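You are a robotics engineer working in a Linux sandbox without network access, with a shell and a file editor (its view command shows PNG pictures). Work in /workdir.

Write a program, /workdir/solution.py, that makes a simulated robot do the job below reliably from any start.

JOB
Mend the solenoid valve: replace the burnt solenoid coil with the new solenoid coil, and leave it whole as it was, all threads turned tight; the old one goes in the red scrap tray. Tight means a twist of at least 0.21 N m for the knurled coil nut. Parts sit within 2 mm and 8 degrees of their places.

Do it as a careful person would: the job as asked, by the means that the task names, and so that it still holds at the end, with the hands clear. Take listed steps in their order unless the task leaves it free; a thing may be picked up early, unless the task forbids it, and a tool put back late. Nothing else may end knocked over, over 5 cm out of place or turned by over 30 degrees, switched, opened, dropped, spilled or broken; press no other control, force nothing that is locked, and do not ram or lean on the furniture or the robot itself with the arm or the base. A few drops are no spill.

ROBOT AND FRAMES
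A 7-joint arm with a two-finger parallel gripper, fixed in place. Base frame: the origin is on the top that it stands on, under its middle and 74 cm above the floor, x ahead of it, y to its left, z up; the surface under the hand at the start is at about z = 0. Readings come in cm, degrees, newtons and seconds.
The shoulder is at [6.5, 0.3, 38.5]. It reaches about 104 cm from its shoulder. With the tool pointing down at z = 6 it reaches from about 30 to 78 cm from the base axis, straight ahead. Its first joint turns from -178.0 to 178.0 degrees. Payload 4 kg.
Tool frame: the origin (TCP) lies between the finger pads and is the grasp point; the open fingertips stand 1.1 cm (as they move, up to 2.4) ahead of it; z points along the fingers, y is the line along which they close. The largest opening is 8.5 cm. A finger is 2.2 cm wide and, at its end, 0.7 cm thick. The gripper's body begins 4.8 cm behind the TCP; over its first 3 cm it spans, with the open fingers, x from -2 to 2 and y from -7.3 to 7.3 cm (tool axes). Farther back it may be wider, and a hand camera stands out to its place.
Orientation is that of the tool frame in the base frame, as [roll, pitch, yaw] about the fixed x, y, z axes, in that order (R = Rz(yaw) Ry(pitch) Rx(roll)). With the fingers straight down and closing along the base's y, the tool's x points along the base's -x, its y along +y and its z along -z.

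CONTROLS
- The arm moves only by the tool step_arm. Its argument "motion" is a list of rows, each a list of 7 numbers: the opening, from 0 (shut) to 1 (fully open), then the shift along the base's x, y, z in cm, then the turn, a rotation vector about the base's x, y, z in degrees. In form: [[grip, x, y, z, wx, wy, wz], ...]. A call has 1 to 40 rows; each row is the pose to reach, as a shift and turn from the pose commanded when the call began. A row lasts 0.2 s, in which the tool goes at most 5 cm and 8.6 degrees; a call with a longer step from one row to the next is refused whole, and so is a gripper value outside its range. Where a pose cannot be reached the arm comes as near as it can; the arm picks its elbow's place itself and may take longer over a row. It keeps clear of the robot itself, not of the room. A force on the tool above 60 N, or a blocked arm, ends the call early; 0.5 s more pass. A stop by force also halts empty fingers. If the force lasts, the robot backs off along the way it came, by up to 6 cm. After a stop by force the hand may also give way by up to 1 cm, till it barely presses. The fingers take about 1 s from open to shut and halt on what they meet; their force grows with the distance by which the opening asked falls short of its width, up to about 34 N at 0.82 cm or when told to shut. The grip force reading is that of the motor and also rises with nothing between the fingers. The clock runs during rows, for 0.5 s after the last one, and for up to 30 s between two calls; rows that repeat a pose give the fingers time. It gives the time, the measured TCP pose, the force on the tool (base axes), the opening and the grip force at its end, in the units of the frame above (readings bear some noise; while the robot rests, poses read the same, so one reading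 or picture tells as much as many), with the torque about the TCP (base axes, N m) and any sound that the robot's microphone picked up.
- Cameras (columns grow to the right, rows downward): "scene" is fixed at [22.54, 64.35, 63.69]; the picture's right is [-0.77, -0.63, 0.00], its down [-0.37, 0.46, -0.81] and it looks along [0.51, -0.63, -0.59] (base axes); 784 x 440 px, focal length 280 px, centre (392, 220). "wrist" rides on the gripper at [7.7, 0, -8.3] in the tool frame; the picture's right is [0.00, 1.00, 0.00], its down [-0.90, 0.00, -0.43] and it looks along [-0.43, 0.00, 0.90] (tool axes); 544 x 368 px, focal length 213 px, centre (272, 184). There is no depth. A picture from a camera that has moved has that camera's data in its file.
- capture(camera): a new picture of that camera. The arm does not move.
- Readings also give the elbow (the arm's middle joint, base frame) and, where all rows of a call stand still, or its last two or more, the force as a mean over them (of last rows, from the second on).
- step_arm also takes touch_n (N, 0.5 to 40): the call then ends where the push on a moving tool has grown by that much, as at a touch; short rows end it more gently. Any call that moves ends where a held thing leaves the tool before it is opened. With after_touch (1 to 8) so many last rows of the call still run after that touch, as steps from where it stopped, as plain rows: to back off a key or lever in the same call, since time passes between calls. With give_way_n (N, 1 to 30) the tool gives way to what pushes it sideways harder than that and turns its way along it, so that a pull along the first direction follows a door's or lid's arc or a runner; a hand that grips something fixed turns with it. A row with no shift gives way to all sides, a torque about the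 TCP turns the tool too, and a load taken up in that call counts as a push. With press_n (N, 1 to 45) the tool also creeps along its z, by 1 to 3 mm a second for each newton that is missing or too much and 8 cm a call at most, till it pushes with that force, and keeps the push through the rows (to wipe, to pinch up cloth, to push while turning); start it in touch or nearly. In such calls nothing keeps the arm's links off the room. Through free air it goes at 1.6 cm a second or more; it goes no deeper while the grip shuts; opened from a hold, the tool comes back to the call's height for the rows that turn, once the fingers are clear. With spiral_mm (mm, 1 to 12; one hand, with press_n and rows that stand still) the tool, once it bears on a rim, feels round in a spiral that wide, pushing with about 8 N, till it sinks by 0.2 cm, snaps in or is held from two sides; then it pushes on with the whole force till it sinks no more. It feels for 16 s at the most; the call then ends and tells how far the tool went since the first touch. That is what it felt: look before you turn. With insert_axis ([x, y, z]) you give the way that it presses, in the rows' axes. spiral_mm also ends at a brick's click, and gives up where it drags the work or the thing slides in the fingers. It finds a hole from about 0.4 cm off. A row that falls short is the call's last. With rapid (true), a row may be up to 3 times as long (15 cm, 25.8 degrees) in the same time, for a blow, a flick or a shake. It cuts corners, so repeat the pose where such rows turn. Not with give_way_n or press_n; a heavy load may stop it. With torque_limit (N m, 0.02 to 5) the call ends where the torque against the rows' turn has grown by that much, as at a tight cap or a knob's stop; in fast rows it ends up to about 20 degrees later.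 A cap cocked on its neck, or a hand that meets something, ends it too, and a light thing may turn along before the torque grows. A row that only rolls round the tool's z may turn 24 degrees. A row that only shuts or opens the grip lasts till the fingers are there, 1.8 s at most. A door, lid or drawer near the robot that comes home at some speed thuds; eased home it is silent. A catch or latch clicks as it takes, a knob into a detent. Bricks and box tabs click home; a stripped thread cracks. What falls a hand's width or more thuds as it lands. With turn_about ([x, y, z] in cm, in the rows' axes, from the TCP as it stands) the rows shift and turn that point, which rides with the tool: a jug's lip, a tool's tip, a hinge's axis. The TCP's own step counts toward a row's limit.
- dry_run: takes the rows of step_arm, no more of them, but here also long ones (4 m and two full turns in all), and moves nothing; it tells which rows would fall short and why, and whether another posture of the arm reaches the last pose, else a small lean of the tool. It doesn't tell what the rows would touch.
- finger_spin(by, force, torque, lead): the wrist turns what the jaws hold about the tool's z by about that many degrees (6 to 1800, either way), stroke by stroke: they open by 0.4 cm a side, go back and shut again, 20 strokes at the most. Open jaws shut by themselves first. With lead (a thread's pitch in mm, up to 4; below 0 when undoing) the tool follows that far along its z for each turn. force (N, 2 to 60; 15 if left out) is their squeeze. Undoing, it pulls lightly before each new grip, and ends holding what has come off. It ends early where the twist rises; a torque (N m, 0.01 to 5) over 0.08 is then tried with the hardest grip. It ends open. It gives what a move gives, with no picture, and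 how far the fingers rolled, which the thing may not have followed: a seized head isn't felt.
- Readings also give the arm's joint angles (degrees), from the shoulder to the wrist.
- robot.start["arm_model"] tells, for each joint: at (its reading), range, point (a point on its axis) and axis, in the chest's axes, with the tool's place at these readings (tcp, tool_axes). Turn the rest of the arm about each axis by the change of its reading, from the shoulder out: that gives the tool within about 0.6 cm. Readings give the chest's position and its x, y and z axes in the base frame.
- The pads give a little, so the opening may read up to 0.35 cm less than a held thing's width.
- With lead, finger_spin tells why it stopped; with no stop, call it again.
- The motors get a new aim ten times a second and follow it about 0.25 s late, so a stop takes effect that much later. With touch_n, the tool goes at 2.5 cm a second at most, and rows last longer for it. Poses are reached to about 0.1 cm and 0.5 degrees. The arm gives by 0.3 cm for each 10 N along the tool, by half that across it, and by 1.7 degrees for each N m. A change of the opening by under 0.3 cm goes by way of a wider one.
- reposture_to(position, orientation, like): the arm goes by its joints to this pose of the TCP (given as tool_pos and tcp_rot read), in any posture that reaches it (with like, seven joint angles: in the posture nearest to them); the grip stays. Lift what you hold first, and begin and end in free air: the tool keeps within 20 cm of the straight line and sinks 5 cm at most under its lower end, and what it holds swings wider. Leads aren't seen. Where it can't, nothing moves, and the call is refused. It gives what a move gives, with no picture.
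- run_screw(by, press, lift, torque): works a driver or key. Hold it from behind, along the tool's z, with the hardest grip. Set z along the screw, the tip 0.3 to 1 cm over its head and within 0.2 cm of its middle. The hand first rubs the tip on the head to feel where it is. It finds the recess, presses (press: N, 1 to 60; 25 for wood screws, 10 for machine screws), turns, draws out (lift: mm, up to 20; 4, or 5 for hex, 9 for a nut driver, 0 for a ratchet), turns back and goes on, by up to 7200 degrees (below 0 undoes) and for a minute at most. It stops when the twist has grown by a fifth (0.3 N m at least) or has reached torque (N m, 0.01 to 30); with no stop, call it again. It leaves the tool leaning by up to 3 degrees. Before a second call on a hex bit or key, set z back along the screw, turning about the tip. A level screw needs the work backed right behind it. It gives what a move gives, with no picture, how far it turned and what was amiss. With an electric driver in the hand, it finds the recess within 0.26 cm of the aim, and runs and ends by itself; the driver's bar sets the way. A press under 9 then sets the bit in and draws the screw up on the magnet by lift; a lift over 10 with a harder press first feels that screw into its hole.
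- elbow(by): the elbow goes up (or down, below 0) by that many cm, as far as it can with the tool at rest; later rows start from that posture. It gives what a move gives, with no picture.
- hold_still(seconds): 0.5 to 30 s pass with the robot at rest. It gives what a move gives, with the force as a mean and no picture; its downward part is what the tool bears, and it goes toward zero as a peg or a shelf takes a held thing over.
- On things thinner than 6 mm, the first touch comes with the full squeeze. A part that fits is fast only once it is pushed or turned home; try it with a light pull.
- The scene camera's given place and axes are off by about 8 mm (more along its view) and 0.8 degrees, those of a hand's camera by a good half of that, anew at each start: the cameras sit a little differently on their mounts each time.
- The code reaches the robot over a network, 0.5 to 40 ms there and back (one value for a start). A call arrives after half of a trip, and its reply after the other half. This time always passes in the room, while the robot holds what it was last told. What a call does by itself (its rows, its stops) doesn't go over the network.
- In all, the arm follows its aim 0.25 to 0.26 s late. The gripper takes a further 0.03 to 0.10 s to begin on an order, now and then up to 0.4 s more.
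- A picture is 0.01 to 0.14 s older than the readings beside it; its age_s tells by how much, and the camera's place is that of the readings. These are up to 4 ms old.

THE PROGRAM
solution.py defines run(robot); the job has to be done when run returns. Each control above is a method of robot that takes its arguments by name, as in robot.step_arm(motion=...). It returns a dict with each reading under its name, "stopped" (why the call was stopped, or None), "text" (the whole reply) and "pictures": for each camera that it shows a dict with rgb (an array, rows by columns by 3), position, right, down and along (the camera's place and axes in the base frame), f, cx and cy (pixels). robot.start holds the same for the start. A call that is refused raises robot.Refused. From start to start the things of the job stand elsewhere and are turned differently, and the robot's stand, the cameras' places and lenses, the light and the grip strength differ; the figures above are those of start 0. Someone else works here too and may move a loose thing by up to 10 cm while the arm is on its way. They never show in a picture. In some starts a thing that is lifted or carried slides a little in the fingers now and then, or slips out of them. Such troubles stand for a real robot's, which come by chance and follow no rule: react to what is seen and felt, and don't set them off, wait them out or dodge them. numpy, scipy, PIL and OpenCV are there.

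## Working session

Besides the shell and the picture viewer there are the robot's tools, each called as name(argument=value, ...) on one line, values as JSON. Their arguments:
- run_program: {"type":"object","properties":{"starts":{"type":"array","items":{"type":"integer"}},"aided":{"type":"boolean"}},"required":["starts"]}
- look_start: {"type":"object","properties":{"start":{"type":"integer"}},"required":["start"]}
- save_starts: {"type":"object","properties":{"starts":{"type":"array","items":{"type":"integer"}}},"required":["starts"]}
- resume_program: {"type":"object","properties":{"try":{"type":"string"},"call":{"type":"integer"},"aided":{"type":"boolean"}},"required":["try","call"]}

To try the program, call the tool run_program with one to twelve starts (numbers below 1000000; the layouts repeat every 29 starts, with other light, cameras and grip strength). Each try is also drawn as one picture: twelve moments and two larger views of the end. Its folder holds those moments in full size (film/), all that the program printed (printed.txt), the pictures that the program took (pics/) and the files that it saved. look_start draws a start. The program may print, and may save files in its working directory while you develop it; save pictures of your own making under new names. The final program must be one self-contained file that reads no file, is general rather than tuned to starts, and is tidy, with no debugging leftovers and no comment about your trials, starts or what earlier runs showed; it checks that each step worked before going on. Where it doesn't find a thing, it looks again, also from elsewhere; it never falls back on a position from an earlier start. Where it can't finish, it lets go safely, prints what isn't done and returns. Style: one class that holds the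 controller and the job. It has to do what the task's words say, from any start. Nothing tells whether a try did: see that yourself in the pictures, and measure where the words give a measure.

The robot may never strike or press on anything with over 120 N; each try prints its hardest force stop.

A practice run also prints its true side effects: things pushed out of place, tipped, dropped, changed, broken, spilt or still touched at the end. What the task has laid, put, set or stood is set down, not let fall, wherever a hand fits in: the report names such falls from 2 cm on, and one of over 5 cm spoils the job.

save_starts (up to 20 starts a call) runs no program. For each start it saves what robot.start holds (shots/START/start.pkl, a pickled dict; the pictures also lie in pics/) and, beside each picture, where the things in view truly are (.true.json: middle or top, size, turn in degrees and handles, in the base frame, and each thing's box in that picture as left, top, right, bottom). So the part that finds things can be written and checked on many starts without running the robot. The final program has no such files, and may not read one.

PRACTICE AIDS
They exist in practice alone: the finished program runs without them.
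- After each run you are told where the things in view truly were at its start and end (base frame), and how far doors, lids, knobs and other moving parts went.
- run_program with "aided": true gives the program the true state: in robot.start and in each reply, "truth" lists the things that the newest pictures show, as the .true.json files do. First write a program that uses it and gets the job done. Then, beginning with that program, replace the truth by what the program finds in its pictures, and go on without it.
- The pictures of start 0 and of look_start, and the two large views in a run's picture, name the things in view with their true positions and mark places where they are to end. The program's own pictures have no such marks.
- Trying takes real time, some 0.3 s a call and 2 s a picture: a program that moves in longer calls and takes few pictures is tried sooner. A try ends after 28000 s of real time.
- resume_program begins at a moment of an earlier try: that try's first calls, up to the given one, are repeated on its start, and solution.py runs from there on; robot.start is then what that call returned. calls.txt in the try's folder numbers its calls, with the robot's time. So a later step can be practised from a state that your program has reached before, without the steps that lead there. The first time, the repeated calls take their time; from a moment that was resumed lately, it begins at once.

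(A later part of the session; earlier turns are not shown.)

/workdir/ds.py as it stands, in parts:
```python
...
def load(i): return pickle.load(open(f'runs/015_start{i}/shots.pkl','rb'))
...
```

```bash
cd /workdir && cat part2.py
```

```text
# ---------------------------------------------------------------- the job

STEM_TOP = 15.9
PALM_STOP = 11.3          # the lowest TCP over the stem at which the palm stays off its tip
BLOCK_TOP, PLATE_TOP, TRAY_FLOOR = 4.32, 0.44, 0.4
THREAD_PITCH, THREAD_LENGTH = 0.15, 0.9
STROKE = 220              # how far the wrist turns the nut in one grip
PITCH_RANGE = (-30, 60)   # how far the hand can pitch just above the bench
LOOK_HEIGHT = 22
CLUTTER_TOP = 27          # how high unknown things on the bench are taken to be

# How far a fit may go in x, y, z and about x, y, z.
ON_LEVEL, ON_STEM, ANYHOW = (1, 1, 0, 0, 0, 15), (0.1, 0.1, 0.5, 1, 1, 15), (0.3, 0.3, 0.3, 4, 4, 8)

TOPSY = place(axes=turn([180, 0, 0]))

MAP_X, MAP_Y = np.arange(-30.0, 111), np.arange(-110.0, 111)
CELLS = np.dstack([*np.meshgrid(MAP_X, MAP_Y), np.zeros((len(MAP_Y), len(MAP_X)))])


def raised(pose, by):
    return place(by * UP) @ pose


def tilt(pose):
    return np.degrees(np.arccos(np.clip(pose[2, 2], -1, 1)))


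def lying(pose):
    return 25 < tilt(pose) < 155


def circle(radius, z):
    return np.c_[disc(radius), np.full(24, z)]


def within(pose, points, *half_sides):
    """Which points lie, in plan, inside a rectangle about this pose."""
    return (np.abs(carry(np.linalg.inv(pose), points))[..., :2] < half_sides).all(-1)


def loose_part(name, model, tone, radius, half, seat, depth):
    """half is half its height, seat the height of its middle on the valve, depth the TCP's height over its middle."""
    return Bag(name=name, model=model, tone=tone, radius=radius, half=half, seat=seat, depth=depth,
               lug=half > 2, pose=None, grip=None, fell=False)


class ValveRepair:
    """Strips the valve's stem, scraps the burnt coil and builds the stack again with the new one.

    A step that may work at another go raises InterruptedError; RuntimeError ends the job.
    """

    def __init__(self, robot):
        self.robot, self.reading = robot, robot.start
        self.opening, self.held = 1.0, None
        self.mount, self.valve = np.eye(4), None
        self.bench = np.zeros(CELLS.shape[:2], bool)
        self.nut = loose_part('coil nut', NUT, BRASS, 1.5, 0.85, 15.85, 1.8)
        self.upper = loose_part('sound coil', COIL, BLACK, 2.1, 2.14, 12.85, 1.65)
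        self.spacer = loose_part('spacer', SPACER, STEEL, 2.1, 0.46, 10.25, 1.95)
        self.burnt = loose_part('burnt coil', BURNT_COIL, BROWN, 2.1, 2.14, 7.65, 3.7)
        self.new = loose_part('new coil', COIL, BLACK, 2.1, 2.14, 7.65, 2.95)
        self.tray = loose_part('scrap tray', TRAY, RED, 6.5, 0, 0, 0)
        self.parts = [self.nut, self.upper, self.spacer, self.burnt, self.new]

    def run(self):
        steps = [('find the valve', self.find_valve), ('find the tray', self.find, self.tray),
                 ('find the new coil', self.find, self.new), ('take off the nut', self.take_off, self.nut),
                 ('take off the sound coil', self.take_off, self.upper),
                 ('take off the spacer', self.take_off, self.spacer), ('scrap the burnt coil', self.scrap),
                 ('fit the new coil', self.put_on, self.new), ('fit the spacer', self.put_on, self.spacer),
                 ('fit the sound coil', self.put_on, self.upper), ('screw the nut tight', self.screw_on),
                 ('check the tray', self.scrap), ('check the valve', self.inspect)]
        try:
            while steps:
                self.persist(*steps[0][1:])
                steps.pop(0)
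        except (RuntimeError, self.robot.Refused) as trouble:
            print(f'Stopped: {trouble}. Not done: {"; ".join(step[0] for step in steps)}.')
        self.withdraw()

    def persist(self, step, *arguments):
        for _ in range(10):
            try:
                return step(*arguments)
            except InterruptedError as trouble:
                last = trouble
                self.recover()
        raise RuntimeError(last)

    def recover(self):
        """Empties the hand without letting anything fall, and takes it up out of the way."""
        for _ in range(5):
            with contextlib.suppress(InterruptedError):
                if self.held:
                    self.lift()
                    self.park()
                self.jaws(max(self.opening, 0.6))
                return self.lift()
        raise RuntimeError('the hand could not be freed')

    def withdraw(self):
        try:
            self.recover()
            self.move(raised(self.tool, max(0, 28 - self.tool[2, 3])))
        except (InterruptedError, RuntimeError, self.robot.Refused) as trouble:
            print(f'The hand could not be taken clear: {trouble}.')

    # ------------------------------------------------------------ moving

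    @property
    def tool(self):
        axes = Rotation.from_euler('xyz', self.reading['tcp_rot'], degrees=True).as_matrix()
        return place(self.reading['tool_pos'], axes)

    @property
    def gap(self):
        return self.reading['finger_gap']

    @property
    def stem(self):
        return self.valve[:3, 3]

    def step(self, rows, **guard):
        """Runs rows of shift and turn; tells whether the guard ended them, and notices a lost part."""
        motion = [[float(number) for number in (self.opening, *row)] for row in rows]
        self.reading = self.robot.step_arm(motion=motion, **guard)
        stopped, part = self.reading['stopped'] or '', self.held
        if part:
            part.pose = self.tool @ part.grip
            if self.gap < 2 * part.radius - 1:
                self.held, part.fell = None, True
                self.reading = self.robot.hold_still(seconds=1.5)
                raise InterruptedError(f'the {part.name} slipped out of the fingers')
        if stopped and 'asked' not in stopped:
            raise InterruptedError(stopped)
        return bool(stopped)

    def jaws(self, opening):
        self.opening = opening
        self.step(np.zeros((2, 6)))

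    def path(self, goal, pace=4.0):
        """Poses on the straight way to goal; the wrist turns the way that stays within its range."""
        start = self.tool
        (first, first_lean), (last, last_lean) = swing_and_lean(start), swing_and_lean(goal)
        here, there = (bearing(carry(pose, np.array([0, 0, -31.0]))) for pose in (start, goal))
        wound = wrap(first - here)
        wound += 360 * np.round((self.reading['joint angles'][6] - wound) / 360)
        swing, shift = wrap(last - there) - wound + wrap(there - here), goal[:3, 3] - start[:3, 3]
        count = int(1 + max(np.linalg.norm(shift) / pace, (abs(swing) + np.linalg.norm(last_lean - first_lean)) / 8))
        return [place(start[:3, 3] + share * shift, turn(first_lean + share * (last_lean - first_lean))
                      @ posed(0, first + share * swing)[:3, :3]) for share in np.arange(1, count + 1) / count]

    def move(self, goal, pace=None, **guard):
        """Goes straight to goal at pace cm a row; tells whether the guard stopped it short."""
        for _ in range(6):
            start, poses = self.tool, self.path(goal, pace or (2.0 if self.held else 4.0))
            rows = [np.r_[pose[:3, 3] - start[:3, 3],
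                          Rotation.from_matrix(pose[:3, :3] @ start[:3, :3].T).as_rotvec(degrees=True)]
                    for pose in poses[:38]]
            if self.step(rows + rows[-1:] * 2, **guard):
                return True
            if len(poses) <= 38:
                break
        return False

    def settle(self, goal, tolerance=0.05):
        for _ in range(3):
            self.move(goal)
            if np.linalg.norm(self.tool[:3, 3] - goal[:3, 3]) < tolerance:
                return
        if np.linalg.norm(self.tool[:3, 3] - goal[:3, 3]) > 0.5:
            raise InterruptedError('the arm fell short of a pose')

    def lift(self):
        """Straight up till the hand and what it holds are off the bench, and off the stem if near it."""
        lowest = self.held.pose[2, 3] - self.held.half if self.held else self.tool[2, 3] - 2.4
        near = self.valve is not None and apart(self.tool[:3, 3], self.stem) < 6
        rise = (STEM_TOP + 1.5 if near else 5) - lowest
        if rise > 0:
            self.move(raised(self.tool, rise), pace=1.2)

    def travel(self, goal):
        """Up, across and down to goal, as high as the things on the way ask for."""
        start, obstacles = self.tool, self.obstacles(self.held, sheer=True)
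        way = [start] + self.path(goal, 2.5)
        for height in np.arange(max(start[2, 3], goal[2, 3]), 46, 1.5):
            if self.room([raised(pose, height - pose[2, 3]) for pose in way], self.gap, obstacles, self.held) > 1.2:
                break
        if height > start[2, 3] + 0.3:
            self.move(raised(start, height - start[2, 3]), pace=1.2 if self.held else None)
        if height > goal[2, 3] + 0.3:
            self.move(raised(goal, height - goal[2, 3]))
        self.move(goal)

    def twist(self, angle, **guard):
        """Rolls the hand about the stem (anticlockwise from above undoes); with shut fingers it follows the thread."""
        rise = THREAD_PITCH * angle / 360 if self.opening == 0 else 0
        shares = np.r_[np.linspace(0, 1, int(abs(angle) / 14) + 2)[1:], 1]
        return self.step(np.outer(shares, [0, 0, rise, 0, 0, angle]), **guard)

    # ------------------------------------------------------------ what is where

    def on_stem(self, part):
        return part.pose is not None and apart(part.pose[:3, 3], self.stem) < 0.6 and tilt(part.pose) < 15

    def seated(self, part):
        return self.on_stem(part) and part.pose[2, 3] < part.seat + 0.1

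    def support(self, points):
        """The height of what a part at these points would rest on."""
        return np.select([within(self.valve, points, 3.7, 5.4), within(self.valve, points, 5, 8), self.in_tray(points)],
                         [BLOCK_TOP, PLATE_TOP, TRAY_FLOOR])

    def in_tray(self, points):
        return self.tray.pose is not None and within(self.tray.pose, points, 5.4, 6.4)

    def others(self, part):
        """The valve and all parts but this one, as one model."""
        return join(moved(BODY, self.valve), *[moved(other.model, other.pose) for other in self.parts
                                               if other is not part and other.pose is not None])

    def note_footprint(self, thing, pose):
        """Counts the ground under a known thing as bench, so that only unknown things remain as clutter."""
        outline = carry(pose, thing.edge)[:, :2] - CELLS[0, 0, :2]
        ground = cv2.fillConvexPoly(np.zeros(self.bench.shape, np.uint8), cv2.convexHull(outline.astype(np.int32)), 1)
        self.bench |= cv2.dilate(ground, np.ones((7, 7))) > 0

    def open_bench(self):
        """For each cell its distance from the clutter (above 0) or into it (below 0)."""
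        bench = cv2.morphologyEx(self.bench.astype(np.uint8), cv2.MORPH_CLOSE, np.ones((3, 3)))
        return cv2.distanceTransform(bench, cv2.DIST_L2, 5) - cv2.distanceTransform(1 - bench, cv2.DIST_L2, 5)

    def obstacles(self, part, sheer=False):
        """Points on everything but this part; clutter is taken to rise steeply from its foot, or even sheer."""
        depth = self.open_bench()
        near = apart(CELLS, self.stem) < 70
        clutter = near & (depth < 0)
        points = [CELLS[clutter] + np.minimum(-2.2 * depth[clutter], CLUTTER_TOP)[:, None] * UP, self.others(part).spot]
        if sheer:
            walls = near & (depth > -13) & (cv2.dilate((depth < -3).astype(np.uint8), np.ones((5, 5))) > 0)
            points += [CELLS[walls] + z * UP for z in range(CLUTTER_TOP, 0, -3)]
        if self.tray.pose is not None:
            points.append(carry(self.tray.pose, TRAY.edge))
        return cKDTree(np.vstack(points))

    @staticmethod
    def room(poses, gap, obstacles, held=None):
        """The least clearance of the hand, and of what it holds, at these poses."""
        balls = hand_balls(gap)
        if held:
            balls = np.vstack([balls, [*held.grip[:3, 3], max(held.half, 1.5)]])
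        centres = np.array([carry(pose, balls[:, :3]) for pose in poses])
        above_bench = np.where(balls[:, 3] > 2.2, centres[..., 2], np.inf)
        return (np.minimum(obstacles.query(centres, distance_upper_bound=12)[0], above_bench) - balls[:, 3]).min()

    # ------------------------------------------------------------ looking

    def look(self):
        view = make_view(self.robot.capture(camera='wrist')['pictures']['wrist'], self.mount, self.tool, self.gap)
        self.bench |= pick(view.bench, project(view, CELLS))
        return view

    def look_at(self, point, height, azimuth=None):
        """A picture from straight above the point, or from as near to that as the arm reaches."""
        obstacles, now = self.obstacles(self.held, sheer=True), swing_and_lean(self.tool)[0] if azimuth is None else azimuth
        options = []
        for swing, pitch, short in itertools.product(range(-180, 180, 30), (0, 15, 30), (0, 10, 20)):
            pose = posed(0, now + swing, pitch)
            pose[:3, 3] = point * FLAT + height * UP - 5.5 * heading(now + swing) - short * unit(point * FLAT)
            if in_reach(pose):
                tight = max(0, 2 - self.room([pose], self.gap, obstacles, self.held))
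                options.append((abs(swing) / 60 + pitch / 5 + short + 3 * tight, tight, pose))
        if not options:
            return self.look()
        _, tight, pose = min(options, key=lambda option: option[0])
        self.travel(raised(pose, max(0, 33 - height) if tight > 1 else 0))
        return self.look()

    def face_valve(self, height=LOOK_HEIGHT):
        """The tool pose over the stem from which the camera sees the lugs."""
        outward = bearing(self.stem)
        return posed(self.stem + height * UP, outward + np.clip(wrap(bearing(self.valve[:3, 0]) - outward), -140, 140))

    def valve_in(self, view):
        matches = [best_of(view, VALVE, spun(place(point * FLAT), 15), ON_LEVEL, reach=4)
                   for point in blobs(view, BRASS, self.nut.seat + 0.5, self.nut.radius, 8)]
        return max((match for match in matches if match.quality > 0.3), key=lambda match: match.quality, default=None)

    def find_valve(self):
        """Sweeps the bench for the valve, then measures it and the camera's mounting from several sides."""
        self.move(raised(self.tool, 42 - self.tool[2, 3]))
        start = bearing(self.tool[:3, 3])
        for swing in (0, -40, -80, 40, 80, 120, -120):
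            outward = float(np.clip(start + swing, -150, 150))
            goal = posed(56 * heading(outward) + 42 * UP, outward)
            try:
                self.reading = self.robot.reposture_to(position=goal[:3, 3].tolist(), orientation=[180, 0, outward],
                                                       like=[outward, 20, 0, 80, 0, 80, 0])
            except self.robot.Refused:
                self.move(goal)
            match = self.valve_in(self.look())
< truncated lines 307-426 >
...mbda match: match.quality)
            if best.quality > 0.72:
                break
        if best.quality < (0.55 if part.fell else 0.72):
            raise RuntimeError(f'the {part.name} is not to be found')
        part.pose = best.pose
        self.note_footprint(part.model, part.pose)
        if tilt(part.pose) < 8 and self.obstacles(part).query(part.pose[:3, 3])[0] > part.radius + 1.5:
            part.fell = False

    def gauge(self):
        """Measures how the held part sits in the fingers."""
        part, view = self.held, self.look()
        guesses = [nudge(part.pose, np.r_[0, 0, -sag, lean * self.tool[:3, 1]]) for sag in (0, 0.4, 0.8) for lean in (0, -7, 7)]
        match = best_of(view, part.model, guesses, ANYHOW, reach=6)
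        if match.quality < 0.42:
            return False
        part.pose, part.grip = match.pose, np.linalg.inv(self.tool) @ match.pose
        return True

    # ------------------------------------------------------------ taking up and setting down

    def grasps(self, part):
        """Ways to take the part, as (cost, opening, tool pose); one that lets a fallen part be stood up is cheapest."""
        middle, axis = part.pose[:3, 3], part.pose[:3, 2]
        opening = (2 * part.radius + 2.2) / 8.5
        if tilt(part.pose) < 25 or (part is self.burnt and tilt(part.pose) > 155):
            lug = bearing(part.pose[:3, 0] if part.lug else self.valve[:3, 0])
            for swing, pitch in itertools.product(range(-180, 180, 10), (0, 12, 20, 28, 36)):
                shallow = part.lug and (pitch > 0 or 40 < abs(swing) < 140)
                pose = posed(0, lug + swing, pitch)
                tip = middle + (max(part.depth, 3.55 * shallow) - 2.2) * UP
                pose[:3, 3] = tip - 2.2 * pose[:3, 2] + (0 if part.lug else 1.1 * np.sin(np.radians(pitch))) * UP
                awkward = part.lug and not in_reach(posed(self.stem + 15 * UP, bearing(self.valve[:3, 0]) + swing))
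                yield abs(swing) / 120 + shallow + 3 * awkward + 3 * (pitch > 0) + pitch / 10, opening, pose
            return
        if tilt(part.pose) > 155:
            across = [bearing(part.pose[:3, 0]) + swing for swing in ((0, 180) if part.lug else range(0, 360, 15))]
            options = [(azimuth, pitch) for azimuth in across for pitch in (*PITCH_RANGE, 0)]
        else:
            options = [(bearing(axis), PITCH_RANGE[0]), (bearing(-axis), PITCH_RANGE[1]), (bearing(axis), 0), (bearing(-axis), 0)]
            opening = 1.0 if part.lug else opening
        for azimuth, pitch in options:
            pose = posed(0, azimuth, pitch)
            pose[:3, 3] = middle + (0.25 * part.radius - 2.3) * pose[:3, 2]
            corner = pose[2, 3] + 2.4 * pose[2, 2] - 1.1 * abs(pose[2, 0])
            askew = abs(wrap(azimuth - bearing(middle))) / (25 if pitch > 0 else 50) if pitch else 2.5
            yield askew, opening, raised(pose, max(0, self.support(middle) + 0.25 - corner))

    def choose(self, options, obstacles, held=None):
        """Of these (cost, opening, tool pose) the best that the arm reaches with room around the hand."""
        rated = []
        for cost, opening, pose in options:
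            if in_reach(pose) and in_reach(raised(pose, 15)):
                room = self.room([raised(pose, rise) for rise in (0, 2, 5, 9)], 8.5 * opening, obstacles, held)
                rated.append((cost + 2 * max(0, 1.5 - room) + 20 * max(0, -room), opening, pose))
        if not rated:
            raise RuntimeError('a part lies out of reach')
        return min(rated, key=lambda option: option[0])[1:]

    def take(self, part):
        """Grips the part, which has just been found, and lifts it."""
        if self.on_stem(part) and part is self.nut:
            return self.unscrew()
        if self.on_stem(part):
            swing = wrap(bearing(part.pose[:3, 0]) - bearing(self.stem)) if part.lug else 0
            pose = self.face_valve(max(part.pose[2, 3] + part.depth, PALM_STOP))
            if part.lug:
                pose = posed(pose[:3, 3], bearing(self.stem) + (swing if abs(swing) < 150 else wrap(swing + 180)))
            self.opening = (2 * part.radius + 1.8) / 8.5
            self.travel(raised(pose, 20 - pose[2, 3]))
            self.move(raised(pose, 1.5))
        else:
            self.opening, pose = self.choose(self.grasps(part), self.obstacles(part))
            self.travel(raised(pose, 4 + part.half))
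            match = best_of(self.look(), part.model, [part.pose], ON_LEVEL, self.others(part), reach=4)
            if match.quality < 0.45:
                raise InterruptedError(f'the {part.name} is no longer where it was')
            pose[:3, 3] += match.pose[:3, 3] - part.pose[:3, 3]
            part.pose = match.pose
        if self.move(pose, pace=0.5, touch_n=8):
            self.move(raised(self.tool, 4))
            raise InterruptedError(f'the fingers met something on their way to the {part.name}')
        self.settle(pose, 0.08)
        self.clasp(part)
        self.lift()

    def clasp(self, part):
        wide = self.opening
        self.jaws(0)
        if not 2 * part.radius - 0.6 < self.gap < 2 * part.radius + 1.3:
            self.jaws(wide)
            raise InterruptedError(f'the fingers missed the {part.name}')
        self.held, part.grip = part, np.linalg.inv(self.tool) @ part.pose
        part.grip[1, 3] *= self.gap > 2 * part.radius + 0.4

    def let_go(self):
        self.held = None
        self.jaws(min(1.0, (self.gap + 1.7) / 8.5))

    def lower(self, pose):
        """Sets the held part down by touch, with the tool at about this pose."""
        self.travel(raised(pose, 4.5))
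        if not self.move(raised(pose, -1.5), pace=0.3, touch_n=3) or self.tool[2, 3] > pose[2, 3] + 1.2:
            self.bench &= apart(CELLS, self.held.pose[:3, 3]) > 5
            raise InterruptedError(f'the {self.held.name} found no footing')
        self.let_go()
        self.move(raised(self.tool, 6))

    def resting(self, point, azimuth, pitch):
        """The tool pose at which the held part rests on this point."""
        part, pose = self.held, posed(0, azimuth, pitch)
        lie = pose @ part.grip
        bottom = min(carry(lie, part.model.edge)[:, 2].min(), 2.3 * pose[2, 2] - 1.1 * abs(pose[2, 0]))
        return place(point - lie[:3, 3] * FLAT - bottom * UP) @ pose

    def park(self):
        """Stands the held part on free bench near the valve: upright if the grip allows, else a quarter turn nearer."""
        part = self.held
        self.gauge()
        upright = np.degrees(np.arctan2(part.grip[0, 2], -part.grip[2, 2]))
        pitch = next(angle for angle in (wrap(upright + quarter) for quarter in (0, 90, -90, 180))
                     if PITCH_RANGE[0] - 15.1 < angle < PITCH_RANGE[1] + 15.1)
        tipped = abs(upright) > 10
        pitch = np.clip(pitch, PITCH_RANGE[0] - 4, PITCH_RANGE[1] + 4) if tipped else 0
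        obstacles, depth = self.obstacles(part), self.open_bench()
        cells = CELLS[::2, ::2][depth[::2, ::2] > 7]
        cells = cells[(apart(cells) > 45) & (apart(cells) < (58 if abs(upright) > 25 else 68))]
        space = np.minimum(obstacles.query(cells + UP)[0], 10 if tipped else 7.5)
        cost = apart(cells, self.stem) / 10 - space - np.minimum(pick(depth, cells - CELLS[0, 0]), 16) / 8
        options = []
        for index in np.argsort(cost)[:40]:
            front = bearing(cells[index]) if tipped else bearing(self.valve[:3, 0]) - part.lug * bearing(part.grip[:2, 0] * [1, -1])
            options += [(cost[index] + abs(swing) / 60, self.gap / 8.5 + 0.25, self.resting(cells[index], front + swing, pitch))
                        for swing in (0, -30, 30, -60, 60, 180)]
        self.lower(self.choose(options, obstacles)[1])
        part.fell = part.fell or tipped

    def fetch(self, part):
        """Ends with the part held straight in the fingers over the stem, standing it up and gripping anew as needed."""
        for _ in range(8):
            self.find(part)
            self.take(part)
            straight = not part.fell and self.gauge() and part.grip[2, 2] < -np.cos(np.radians(8))
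            if straight and in_reach(self.mounting(part, 20)):
                return
            self.park()
        raise RuntimeError(f'the {part.name} could not be gripped straight')

    # ------------------------------------------------------------ taking the valve apart

    def nut_grip(self, side):
        """The tool pose round the nut at the start of a stroke: side is -1 for undoing, 1 for doing up."""
        return posed(self.stem + (self.nut.pose[2, 3] + self.nut.depth) * UP, bearing(self.stem) + side * STROKE / 2)

    def unscrew(self):
        """Turns the nut back, stroke by stroke, till a light pull lifts it; ends holding it."""
        nut = self.nut
        self.opening = 0.5
        self.travel(raised(self.nut_grip(-1), 3.5))
        for _ in range(16):
            self.settle(self.nut_grip(-1), 0.08)
            self.clasp(nut)
            self.held = None
            self.twist(STROKE)
            nut.pose = raised(nut.pose, THREAD_PITCH * STROKE / 360)
            if nut.pose[2, 3] > nut.seat + 0.75 * THREAD_LENGTH:
                height = self.tool[2, 3]
                self.step(np.outer([0.2, 0.4, 0.6, 0.6, 0.6, 0.6], [0, 0, 1, 0, 0, 0]))
                if self.tool[2, 3] > height + 0.35 and self.gap > 2:
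                    self.held = nut
                    return self.lift()
                self.step([[0, 0, -0.6, 0, 0, 0]] * 2)
            self.jaws(0.47)
            self.twist(-STROKE)
            if nut.pose[2, 3] > nut.seat + 1.3 * THREAD_LENGTH:
                break
        raise InterruptedError('the nut does not come off')

    def take_off(self, part):
        """Takes the part off the stem and parks it; one that fell off on the way is looked for and left."""
        self.find(part)
        if self.on_stem(part):
            self.take(part)
            self.park()

    def scrap(self):
        """Sets the burnt coil down in the tray, and sees that it is there."""
        part = self.burnt
        for _ in range(5):
            self.find(self.tray)
            self.find(part)
            if self.in_tray(part.pose[:3, 3]):
                return
            self.take(part)
            self.gauge()
            self.find(self.tray)
            middle = self.tray.pose[:3, 3] + TRAY_FLOOR * UP
            options = [(abs(swing) / 120 + pitch / 10 + near / 2, 0.75,
                        self.resting(middle - near * unit(middle * FLAT), bearing(middle) + swing, pitch))
                       for swing in range(-150, 151, 30) for pitch in (0, 6, 12, 18, 24, 30) for near in (0, 1.5)]
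            self.lower(self.choose(options, self.obstacles(part))[1])
        raise RuntimeError('the burnt coil is not in the tray')

    # ------------------------------------------------------------ putting it together

    def mounting(self, part, height):
        """The tool pose that holds the part on the stem's line with its middle at this height."""
        if part.lug:
            return raised(self.valve, height) @ np.linalg.inv(part.grip)
        pose = self.nut_grip(1) if part is self.nut else self.face_valve()
        return place(self.stem + height * UP - (pose @ part.grip)[:3, 3]) @ pose

    def hover(self, part):
        """Brings the held part into line just over the stem's tip."""
        height = STEM_TOP + 1.2 + part.half
        self.travel(self.mounting(part, height))
        if not self.gauge():
            raise InterruptedError(f'the {part.name} sits askew in the fingers')
        self.settle(self.mounting(part, height))

    def slide_down(self, part):
        """Lowers the held part along the stem, feeling for the way where it catches, and lets go at its seat."""
        for aside in [0 * UP] + [0.12 * heading(angle) for angle in (0, 180, 90, 270)] + [0 * UP]:
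            self.hover(part)
            goal = place(aside) @ self.mounting(part, part.seat - 0.5)
            goal[2, 3] = max(goal[2, 3], PALM_STOP)
            self.settle(raised(goal, self.tool[2, 3] - goal[2, 3]))
            self.move(goal, pace=0.4, touch_n=6)
            if self.tool[2, 3] < goal[2, 3] + 1.2:
                return self.let_go()
            self.lift()
        raise InterruptedError(f'the {part.name} does not go down the stem')

    def misturned(self, part):
        return wrap(bearing(part.pose[:3, 0]) - bearing(self.valve[:3, 0])) if part.lug else 0

    def put_on(self, part):
        """Puts the part on the stem and sees that it is down, a coil with its lug towards the ports."""
        for _ in range(5):
            if self.seated(part) and abs(self.misturned(part)) < 3.5:
                return
            self.fetch(part)
            self.slide_down(part)
            self.lift()
            if not self.seen_on_stem(part):
                part.fell = True
                self.find(part)
        raise RuntimeError(f'the {part.name} does not sit right')

    def start_thread(self):
        nut = self.nut
        self.fetch(nut)
        self.hover(nut)
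        if not self.move(self.mounting(nut, nut.seat), pace=0.2, touch_n=4) or nut.pose[2, 3] > nut.seat + THREAD_LENGTH + 0.5:
            raise InterruptedError('the nut does not sit on the thread')
        self.held = None

    def screw_on(self):
        """Runs the nut down, stroke by stroke, and tightens it once it is seen to be home."""
        nut, jams = self.nut, 0
        self.start_thread()
        nut.pose = raised(self.valve, nut.seat)
        for _ in range(22):
            stiff = self.twist(-STROKE, torque_limit=0.17)
            self.jaws(0.47)
            if stiff:
                self.lift()
                if not self.seen_on_stem(nut):
                    nut.fell = True
                    raise InterruptedError('the nut came off the stem')
                self.settle(self.nut_grip(1), 0.08)
                if self.seated(nut) and self.tighten():
                    return self.lift()
                jams += nut.pose[2, 3] > nut.seat + THREAD_LENGTH / 2
                if jams > 2:
                    raise InterruptedError('the nut jams on its thread')
            self.settle(self.nut_grip(1), 0.08)
            self.clasp(nut)
            self.held = None
        raise InterruptedError('the nut does not come tight')

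    def tighten(self):
        for torque in (0.42, 0.32):
            self.reading = self.robot.finger_spin(by=90, force=30, lead=10 * THREAD_PITCH, torque=torque)
            self.opening = 0.47
            if 'twist' in (self.reading['stopped'] or ''):
                return True
        return False

    def inspect(self):
        for part in (self.nut, self.upper, self.new):
            if not self.seen_on_stem(part) or not self.seated(part) or abs(self.misturned(part)) > 8:
                raise RuntimeError(f'the {part.name} does not look right on the valve')


def run(robot):
    ValveRepair(robot).run()
```

```bash
cd /workdir && cat dev.py fault.py fault2.py lg.sh off.py crop.py t11.py
```

```text
import pickle as _pk, time as _tm, traceback as _tb, functools as _ft
np.set_printoptions(precision=2, suppress=True, linewidth=200)
_L=[]; _S=[]; _D=[0]
def _d(x):
    if isinstance(x,Bag) and hasattr(x,'name'): return x.name
    if isinstance(x,Bag) and hasattr(x,'colour'): return f'q{x.quality:.2f}/c{x.colour:.2f}@{_d(x.pose)}'
    if isinstance(x,Bag): return 'view'
    if isinstance(x,np.ndarray) and x.shape==(4,4): return f'{x[:3,3]}y{bearing(x[:3,0]):.0f}t{tilt(x):.0f}'
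    if isinstance(x,(list,tuple)): return '('+','.join(map(_d,x))+')'
    if isinstance(x,float): return f'{x:.2f}'
    return str(x)[:40]
def _wrap(name):
    f=getattr(ValveRepair,name)
    def g(self,*a,**k):
        if name=='move' and not k: return f(self,*a,**k)
        n=len(_L); _L.append(''); _D[0]+=1; t=self.reading['time']; r=''
        try:
            res=f(self,*a,**k); r=_d(res) if res is not None else ''; return res
        except Exception as e: r='!!'+repr(e)[:90]; raise
        finally:
            _D[0]-=1; p=[x for x in a if isinstance(x,Bag) and hasattr(x,'name')] or ([self.held] if self.held else [])
            x=''
            if name in('find','seen_on_stem','gauge','take') and p and p[0].pose is not None: x=_d(p[0].pose)
            if name=='gauge' and p: x+=' grip '+_d(p[0].grip)+f' gap {self.gap}'
            if name in('move','twist','lower','tighten','clasp','look_at'): x=f"{_d(self.tool)} F{self.reading['force']} T{self.reading['wrist_torque'][2]} g{self.gap} {self.reading['grip_force']} q{[round(v) for v in self.reading['joint angles']]}"
            _L[n]=f"{t:6.1f} {' '*_D[0]}{name}{_d([v for v in a if name not in ('move','choose')])} -> {r} {x}"
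    setattr(ValveRepair,name,g)
for _n in 'find_valve find take_off scrap put_on screw_on inspect take park lower fetch gauge seen_on_stem sightings right_way_round close_look look_at unscrew hover slide_down tighten move twist clasp recover valve_in choose'.split(): _wrap(_n)
_look=ValveRepair.look
def _lk(self):
    c=self.robot.capture(camera='wrist'); pic=dict(c['pictures']['wrist'])
    T=[t for t in c.get('truth') or [] if 'tilt' in t]
    _S.append(dict(pic=pic,p=self.tool[:3,3],R=self.tool[:3,:3],gap=self.gap,truth=c.get('truth'),mount=self.mount,t=self.reading['time'],valve=self.valve,poses={p.name:p.pose for p in self.parts+[self.tray]}))
    _L.append(f"{self.reading['time']:6.1f} {' '*_D[0]}#{len(_S)-1}")
    view=make_view(pic,self.mount,self.tool,self.gap); self.bench|=pick(view.bench,project(view,CELLS)); return view
ValveRepair.look=_lk
def run(robot):
    job=ValveRepair(robot); t=_tm.time()
    try: globals().get('_main',ValveRepair.run)(job)
    except Exception: _L.append(_tb.format_exc()); print(_tb.format_exc()[-500:])
    finally:
        open('log.txt','w').write('\n'.join(_L)+'\n'); _pk.dump(_S,open('shots.pkl','wb'))
        print('real',round(_tm.time()-t),'troubles',[l.split('!!')[1][18:60] for l in _L if '!!' in l and l[7]!=' '][:6])

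import random as _rnd
def _main(job):
    rs=_rnd.Random(int(job.robot.start['pictures']['wrist']['rgb'].astype(int).sum())+_SEED)
    budget={p.name:1 for p in rs.sample(job.parts,_NDROP)}
    plain=job.step
    def step(rows,**g):
        p=job.held
        if p and budget.get(p.name) and not g and len(rows)>5 and np.abs(np.array(rows)[-1,:3]).max()>3:
            k=rs.randrange(1,len(rows)-2)
            z=p.pose[2,3]+rows[k][2]
            if z>_ZMIN and rs.random()<_P and not (apart(p.pose[:3,3]+np.array(rows[k][:3]),job.stem)<0.6 and z<17.5):
                budget[p.name]-=1
                m=[[0.,*map(float,r)] for r in rows[:k]]+[[1.,*map(float,r)] for r in rows[k:k+3]]
                job.reading=job.robot.step_arm(motion=m)
                job.reading=job.robot.step_arm(motion=[[1.]+[0.]*6]*3)
                _L.append(f"{job.reading['time']:6.1f} DROP {p.name} {_d(job.tool)}")
                return plain(np.zeros((2,6)))
        return plain(rows,**g)
    job.step=step
    job.run()

import random as _rnd
def _main(job):
    rs=_rnd.Random(int(job.robot.start['pictures']['wrist']['rgb'].astype(int).sum())+_SEED)
    todo={p.name for p in rs.sample([job.nut,job.upper,job.new],2)}
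    lower,hover=job.lower,job.hover
    def lw(pose):
        p=job.held
        if p.name not in todo: return lower(pose)
        todo.discard(p.name)
        spot=(pose@p.grip)[:3,3]*FLAT
        job.travel(raised(pose,12))
        job.move(raised(job.resting(spot,bearing(spot),rs.choice([55,62])),rs.choice([1,3,6,9])))
        job.reading=job.robot.step_arm(motion=[[1.]+[0.]*6]*3)
        job.reading=job.robot.step_arm(motion=[[1.,0,0,k,0,0,0] for k in (2,4,6,8,8)])
        _L.append(f"{job.reading['time']:6.1f} DROP {p.name} {_d(job.tool)}")
        job.step(np.zeros((2,6)))
    def hv(part):
        if part.name in todo and part is job.new: job.park()
        return hover(part)
    job.lower,job.hover=lw,hv
    job.run()
#!/bin/bash
# lg.sh run pattern n
awk -v p="$2" '$0~p{f=1} f' runs/$1/log.txt | grep -v -e 'twist(' -e 'clasp(coil nut' -e sightings -e ' #[0-9]*$' | sed -e 's/ T[-0-9.]* g/ g/' -e 's/  */ /g' -e 's/\[ /[/g' | head -${3:-40} | cut -c1-${4:-140}
import pickle, numpy as np
exec(open('part1.py').read()+open('part2.py').read())
np.set_printoptions(precision=2, suppress=True, linewidth=200)
from mont import mont
def shots(run): return pickle.load(open(f'runs/{run}/shots.pkl','rb'))
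def view_of(x): return make_view(x['pic'],x['mount'],place(x['p'],x['R']),x['gap'])
def job_at(S,n,bench=True):
    job=ValveRepair(Bag(start=None)); x=S[n]; job.mount=x['mount']; job.valve=x['valve']
    for p in job.parts+[job.tray]:
        p.pose=x['poses'][p.name]
    if bench:
        for y in S[:n+1]:
            v=view_of(y); job.bench|=pick(v.bench,project(v,CELLS))
    job.note_footprint(BODY,job.valve)
    for p in job.parts+[job.tray]:
        if p.pose is not None and p.pose[2,3]<5: job.note_footprint(p.model,p.pose)
    return job,view_of(x)
def show(m): return f'q{m.quality:.2f} c{m.colour:.2f} e{m.evidence:.0f} {m.pose[:3,3]} y{bearing(m.pose[:3,0]):.0f} t{tilt(m.pose):.0f}'
def draw(view, items, size=400, pad=8):
    P = np.vstack([edges_seen(view, m, pose)[1] for m, pose in items])
    c = (P.min(0) + P.max(0)) / 2; h = (P.max(0) - P.min(0)).max() / 2 + pad
    s = size / (2*h)
    M = np.array([[s, 0, -(c[0]-h) * s], [0, s, -(c[1]-h) * s]])
    im = cv2.warpAffine(view.image.clip(0,255).astype(np.uint8), M, (size,size), flags=cv2.INTER_CUBIC)
    for p in P @ M[:, :2].T + M[:, 2]: cv2.circle(im, tuple(np.round(p).astype(int)), 1, (0, 255, 0), -1)
    return im
from off import *
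import sys
def crops(items,out='v/a.png',cols=5,half=4,size=260):
    ims=[]
    for run,n,name in items:
        S=shots(run); x=S[n]; v=view_of(x)
        T=[t for t in x['truth'] if name in t['name']]; t=min(T,key=lambda t:apart(np.array(t['centre']),v.camera[:3,3]))
        P=np.array(t['centre'],float); c=project(v,P); h=half*213/np.linalg.norm(v.camera[:3,3]-P)
        s=size/2/h; M=np.array([[s,0,size/2-c[0]*s],[0,s,size/2-c[1]*s]])
        im=cv2.warpAffine(x['pic']['rgb'],M,(size,size),flags=cv2.INTER_CUBIC)
        cv2.putText(im,f'{run[-7:]} #{n} T{t["tilt"]}',(2,14),0,.5,(255,255,0)); ims.append(im)
    mont(ims,out,cols)
import sys,re,glob,pickle,numpy as np
KEY={'coil nut':'knurled coil nut','sound coil':'solenoid coil','new coil':'solenoid coil','spacer':'coil spacer','burnt coil':'burnt solenoid coil'}
for f in sorted(glob.glob(f'runs/{sys.argv[1]}_start*/log.txt')):
    L=open(f).read().split('\n'); S=pickle.load(open(f.replace('log.txt','shots.pkl'),'rb')); fell=set(); out=[]
    for i,l in enumerate(L):
        m=re.search(r"the (.*) slipped",l)
        if m: fell.add(m.group(1))
        m=re.search(r'close_look\(([a-z ]+),.*-> q([\d.]+)/c([-\d.]+)@\[([^\]]*)\]y(\S+)t(\d+)',l)
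        if m and m.group(1) in fell:
            n=int(next(x for x in L[i:] if re.search(r' #\d+$',x)).split('#')[1]); p=np.array(m.group(4).split(),float)
            T=[t for t in S[n]['truth'] if t['name']==KEY[m.group(1)]]
            t=min(T,key=lambda t:np.linalg.norm(t['centre']-p),default=None)
            d=np.linalg.norm(t['centre']-p) if t else 99
            if d<3 or float(m.group(2))>0.5: out.append(f"{m.group(1)[:6]}#{n} q{m.group(2)} c{m.group(3)} t{m.group(6)} "+(f"d{d:.1f} T{t['tilt']}" if d<3 else 'FALSE'))
    print(f[5:-8],' | '.join(out[:9]))
```

```bash
cd /workdir && sed -n 300,432p part2.py; cat kin.py
```

```text
            goal = posed(56 * heading(outward) + 42 * UP, outward)
            try:
                self.reading = self.robot.reposture_to(position=goal[:3, 3].tolist(), orientation=[180, 0, outward],
                                                       like=[outward, 20, 0, 80, 0, 80, 0])
            except self.robot.Refused:
                self.move(goal)
            match = self.valve_in(self.look())
            if match:
                point = match.pose[:3, 3]
                self.move(posed(point + 36 * UP - 5.5 * unit(point), bearing(point)))
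                views = [self.look()]
                match = self.valve_in(views[0])
            if match and match.quality > 0.5:
                break
        else:
            raise RuntimeError('the valve is not to be seen')
        self.valve = match.pose
        self.note_footprint(BODY, self.valve)
        front = self.face_valve(36)
        far_side = bearing(self.stem) - np.copysign(110, wrap(swing_and_lean(front)[0] - bearing(self.stem)))
        for pose in (posed(self.stem + 36 * UP, far_side), posed(self.stem + 21 * UP, far_side),
                     posed(self.stem + 21 * UP, bearing(self.stem)), self.face_valve(21), front):
            self.move(pose)
            views.append(self.look())
        self.mount, self.valve = calibrate(views, self.valve)
        if likeness(views[-2], VALVE, self.valve).quality < 0.6:
            raise InterruptedError('the valve could not be measured')
        for part in (self.nut, self.upper, self.spacer, self.burnt):
            part.pose = raised(self.valve, part.seat)

    def stances(self, view, part, point, step):
        """The part tried at about this point in each way that it may rest, step degrees apart; likeliest first."""
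        foot = point * FLAT + self.support(point) * (part is not self.tray) * UP
        poses = [place(foot + part.half * UP)]
        tumbled = part.fell and part is not self.spacer
        if tumbled:
            poses.append(poses[0] @ TOPSY)
        if part.lug or part is self.tray:
            poses = [pose for end in poses for pose in spun(end, step // 2 if part is self.tray else step)]
        for roll in ((-110, -55, 0, 55, 110) if part.lug else (0,)) if tumbled else ():
            poses += spun(place(foot + part.radius * UP, turn([0, -90, 0]) @ turn(roll * UP)), step)
        return sorted((centred(view, part.model, pose, 0.8 * part.radius) for pose in poses), key=lambda match: -match.evidence)

    def sightings(self, view, part, around=None):
        """Places in this picture where the part may be, off the stem and with bench round about; likeliest first."""
        others, depth, points = self.others(part), self.open_bench(), [] if around is None else [around]
        for level in (0, BLOCK_TOP) if part.fell else (0,):
            points += list(blobs(view, part.tone, level + max(part.half, 1), part.radius * (1.15 if part.lug else 1), 20,
                                 lambda cells: abs(self.support(cells) - level) < 1))
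            if part.fell and part is self.spacer:
                points += list(carry(self.valve, np.c_[grid(8, 2), np.full(81, level)]))

        def plausible(point):
            about = pick(depth, (point - CELLS[0, 0])[:2] + disc(1.3 * part.radius + 3))
            return (24 < apart(point) < 98 and (around is None or apart(point, around) < 2 + part.radius)
                    and (about > 0).mean() > 0.55 and (part is self.tray or unblocked(view, point[None], others)))
        matches = sorted((self.stances(view, part, point, 60)[0] for point in filter(plausible, points)),
                         key=lambda match: -match.quality)
        return [match.pose[:3, 3] for match in matches if match.quality > 0.35 and match.colour > 0.1]

    def close_look(self, part, spot):
        """The best match near this spot, seen from right above it."""
        view, others = self.look_at(spot, LOOK_HEIGHT), self.others(part)
        spots = self.sightings(view, part, spot)
        if not spots:
            return Bag(quality=0)
        poses = [match.pose for match in self.stances(view, part, spots[0], 15)[:10]]
        match = best_of(view, part.model, poses, ON_LEVEL, others, tries=10)
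        if part.fell:
            tipped = best_of(view, part.model, [match.pose], ANYHOW, others)
            match = tipped if tipped.quality > match.quality + 0.08 else match
        if lying(match.pose) and match.quality > 0.5:
            match.pose = self.right_way_round(part, match.pose)
        elif part is self.nut and part.fell:
            face = project(view, match.pose[:3, 3] + np.vstack([circle(radius, part.half) for radius in (0.6, 0.75, 0.9)]))
            bored = np.linalg.norm(pick(view.slope, face), axis=1).mean() > 0.07 * pick(view.image, face, 0).mean()
            match.pose = place(match.pose[:3, 3], turn([180 * bored, 0, 0]))
        return match

    def right_way_round(self, part, pose):
        """Looks at each end of a lying part: a bright ring round a dark hole is a coil's top, or the nut's bottom."""
        def contrast(way):
            view = self.look_at(carry(way, 17 * UP), LOOK_HEIGHT)
            ring, hole = (pick(view.image[..., 1], project(view, carry(way, circle(radius, part.half)))
                               + grid(1, 1)[:, None]).mean(1) for radius in (1.1, 0.3))
            return (ring / (hole + 1)).max()
        marked = max(pose, pose @ TOPSY, key=contrast)
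        return marked if part.lug else marked @ TOPSY

    def seen_on_stem(self, part):
        """Looks at the stem, from a second side if need be; if the part is on it, notes how it sits."""
        others, front = self.others(part), self.face_valve()
        aside = np.copysign(45, wrap(bearing(self.stem) - bearing(front[:3, 0])))
        for pose in (front, nudge(front, np.r_[0, 0, 1.5, 0, 0, aside])):
            self.travel(pose)
            view, heights = self.look(), np.arange(part.seat, STEM_TOP + part.half + 0.5, 0.8)
            match = best_of(view, part.model, [raised(self.valve, z) for z in heights], ON_STEM, others)
            if part.lug:
                match = best_of(view, part.model, spun(match.pose, 15), ON_STEM, others)
            if match.quality > 0.5 and match.colour > 0.3:
                seated = match.pose[2, 3] < part.seat + (0.9 if part is self.spacer else 0.3)
                part.pose = place(self.stem + (part.seat if seated else match.pose[2, 3]) * UP,
                                  turn(bearing(match.pose[:3, 0]) * UP))
                part.fell = False
                return True
        return False

    def search(self, part):
        """Spots where the part may be: where it last was, then what shows from higher up and from all round."""
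        last, tried = self.stem if part.pose is None else part.pose[:3, 3], []
        route = [(last, 36, None)]
        route += [(last + reach * heading(angle), 34, angle) for reach in (14, 32) for angle in range(0, 360, 60)]
        if part.pose is not None and last[2] < 5:
            yield last
        for point, height, azimuth in route:
            for spot in self.sightings(self.look_at(point, height, azimuth), part)[:3]:
                if all(apart(spot, earlier) > 1.5 for earlier in tried):
                    tried.append(spot)
                    yield spot

    def find(self, part):
        """Notes where the part is now. If no clear match turns up, a fair one will do for a part that fell."""
        if part.pose is not None and apart(part.pose[:3, 3], self.stem) < 8 and self.seen_on_stem(part):
            return
        best = Bag(quality=0)
        for spot in self.search(part):
            best = max(best, self.close_look(part, spot), key=lambda match: match.quality)
            if best.quality > 0.72:
                break
        if best.quality < (0.55 if part.fell else 0.72):
            raise RuntimeError(f'the {part.name} is not to be found')
        part.pose = best.pose
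        self.note_footprint(part.model, part.pose)
import numpy as np, pickle, json
from scipy.spatial.transform import Rotation as Ro
from scipy.optimize import least_squares
np.set_printoptions(precision=1, suppress=True, linewidth=200)
from lib0 import down
np.set_printoptions(precision=1, suppress=True, linewidth=200)
def model(s):
    m=s['arm_model']; c=np.array(s['chest position'])
    def fk(q,pts=False):
        R=np.eye(3); t=np.zeros(3); P=[]
        for k in range(7):
            Rk=Ro.from_rotvec(np.array(m['axis'][k])*np.radians(q[k]-m['at'][k])).as_matrix(); p=np.array(m['point'][k])
            P.append(R@p+t+c)
            t=t+R@(p-Rk@p); R=R@Rk
        if pts: return np.array(P)
        return R@np.array(m['tcp'])+t+c, R@np.array(m['tool_axes']).T
    return fk
def truth(i):
    d={}
    for c in ('scene','wrist'):
        for t in json.load(open(f'shots/{i}/pics/000_{c}.true.json'))['things']:
            n=t['name']
            if n=='solenoid coil' and t['centre'][2]<4: n='new'
            d[n]=t
    return d
if __name__=='__main__':
    s=pickle.load(open('shots/0/start.pkl','rb')); fk=model(s)
    print(fk([0]*7), fk([0]*7,True)); print(fk([0,30,0,90,0,60,0]))
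    print(fk([-3.1, 29.7, 24.9, 86.1, -13.0, 67.1, -149.7]))
    for i in range(40):
        s=pickle.load(open(f'shots/{i}/start.pkl','rb')); d=truth(i)
        n=d['knurled coil nut']; o=np.array(n['centre'][:2]); y=n['yaw']; R=Ro.from_euler('z',y,degrees=True).as_matrix()[:2,:2]
        L=lambda k:(R.T@(np.array(d[k]['centre'][:2])-o),(d[k]['yaw']-y+180)%360-180) if k in d else None
        print(i,np.array(s['joint angles']),s['elbow'],'base',R.T@-o,'new',L('new'),'leaf',L('leaflet'))
```

```bash
cd /workdir && python3 -c "
import pickle,numpy as np
s=pickle.load(open('shots/0/start.pkl','rb'))
print(s.keys()); 
import pprint; pprint.pprint(s['arm_model'])
"; ls runs | tail -30; nproc
```

```text
dict_keys(['stopped', 'text', 'time', 'tool_pos', 'tcp_rot', 'force', 'wrist_torque', 'finger_gap', 'grip_force', 'joint angles', 'elbow', 'chest position', 'chest axes', 'pictures', 'arm_model'])
{'at': [118.97, -46.03, 79.45, 92.75, 45.35, 95.59, 141.63],
 'axis': [[0.0, 0.0, 1.0],
          [-0.8749, -0.4844, 0.0],
          [-0.3486, 0.6297, -0.6942],
          [-0.4908, 0.5084, 0.7076],
          [-0.7808, -0.617, -0.0983],
          [-0.6199, 0.7847, -0.0005],
          [-0.001, -0.0002, 1.0]],
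 'point': [[6.0, 0.0, -12.83],
           [6.47, 0.26, 0.0],
           [14.36, -12.68, 14.61],
           [21.38, -25.6, 29.66],
           [37.35, -12.42, 32.17],
           [45.61, -5.87, 33.21],
           [45.61, -5.85, 16.46]],
 'range': [[-175.0, 175.0],
           [-126.0, 126.0],
           [-175.0, 175.0],
           [2.0, 145.0],
           [-175.0, 175.0],
           [-117.0, 117.0],
           [-175.0, 175.0]],
 'slides': [False, False, False, False, False, False, False],
 'tcp': [45.63, -5.85, 2.26],
 'tool_axes': [[-1.0, 0.001, -0.001],
               [0.001, 1.0, 0.0002],
               [0.001, 0.0002, -1.0]]}
020_start16
020_start17
020_start18
020_start19
020_start20
020_start21
020_start22
020_start5
021_start10
021_start11
021_start13
021_start14
021_start23
021_start24
021_start25
021_start26
021_start27
021_start28
021_start4
021_start7
022_start0
022_start1
022_start10
022_start12
022_start16
022_start2
022_start21
022_start24
022_start5
022_start9
2
```

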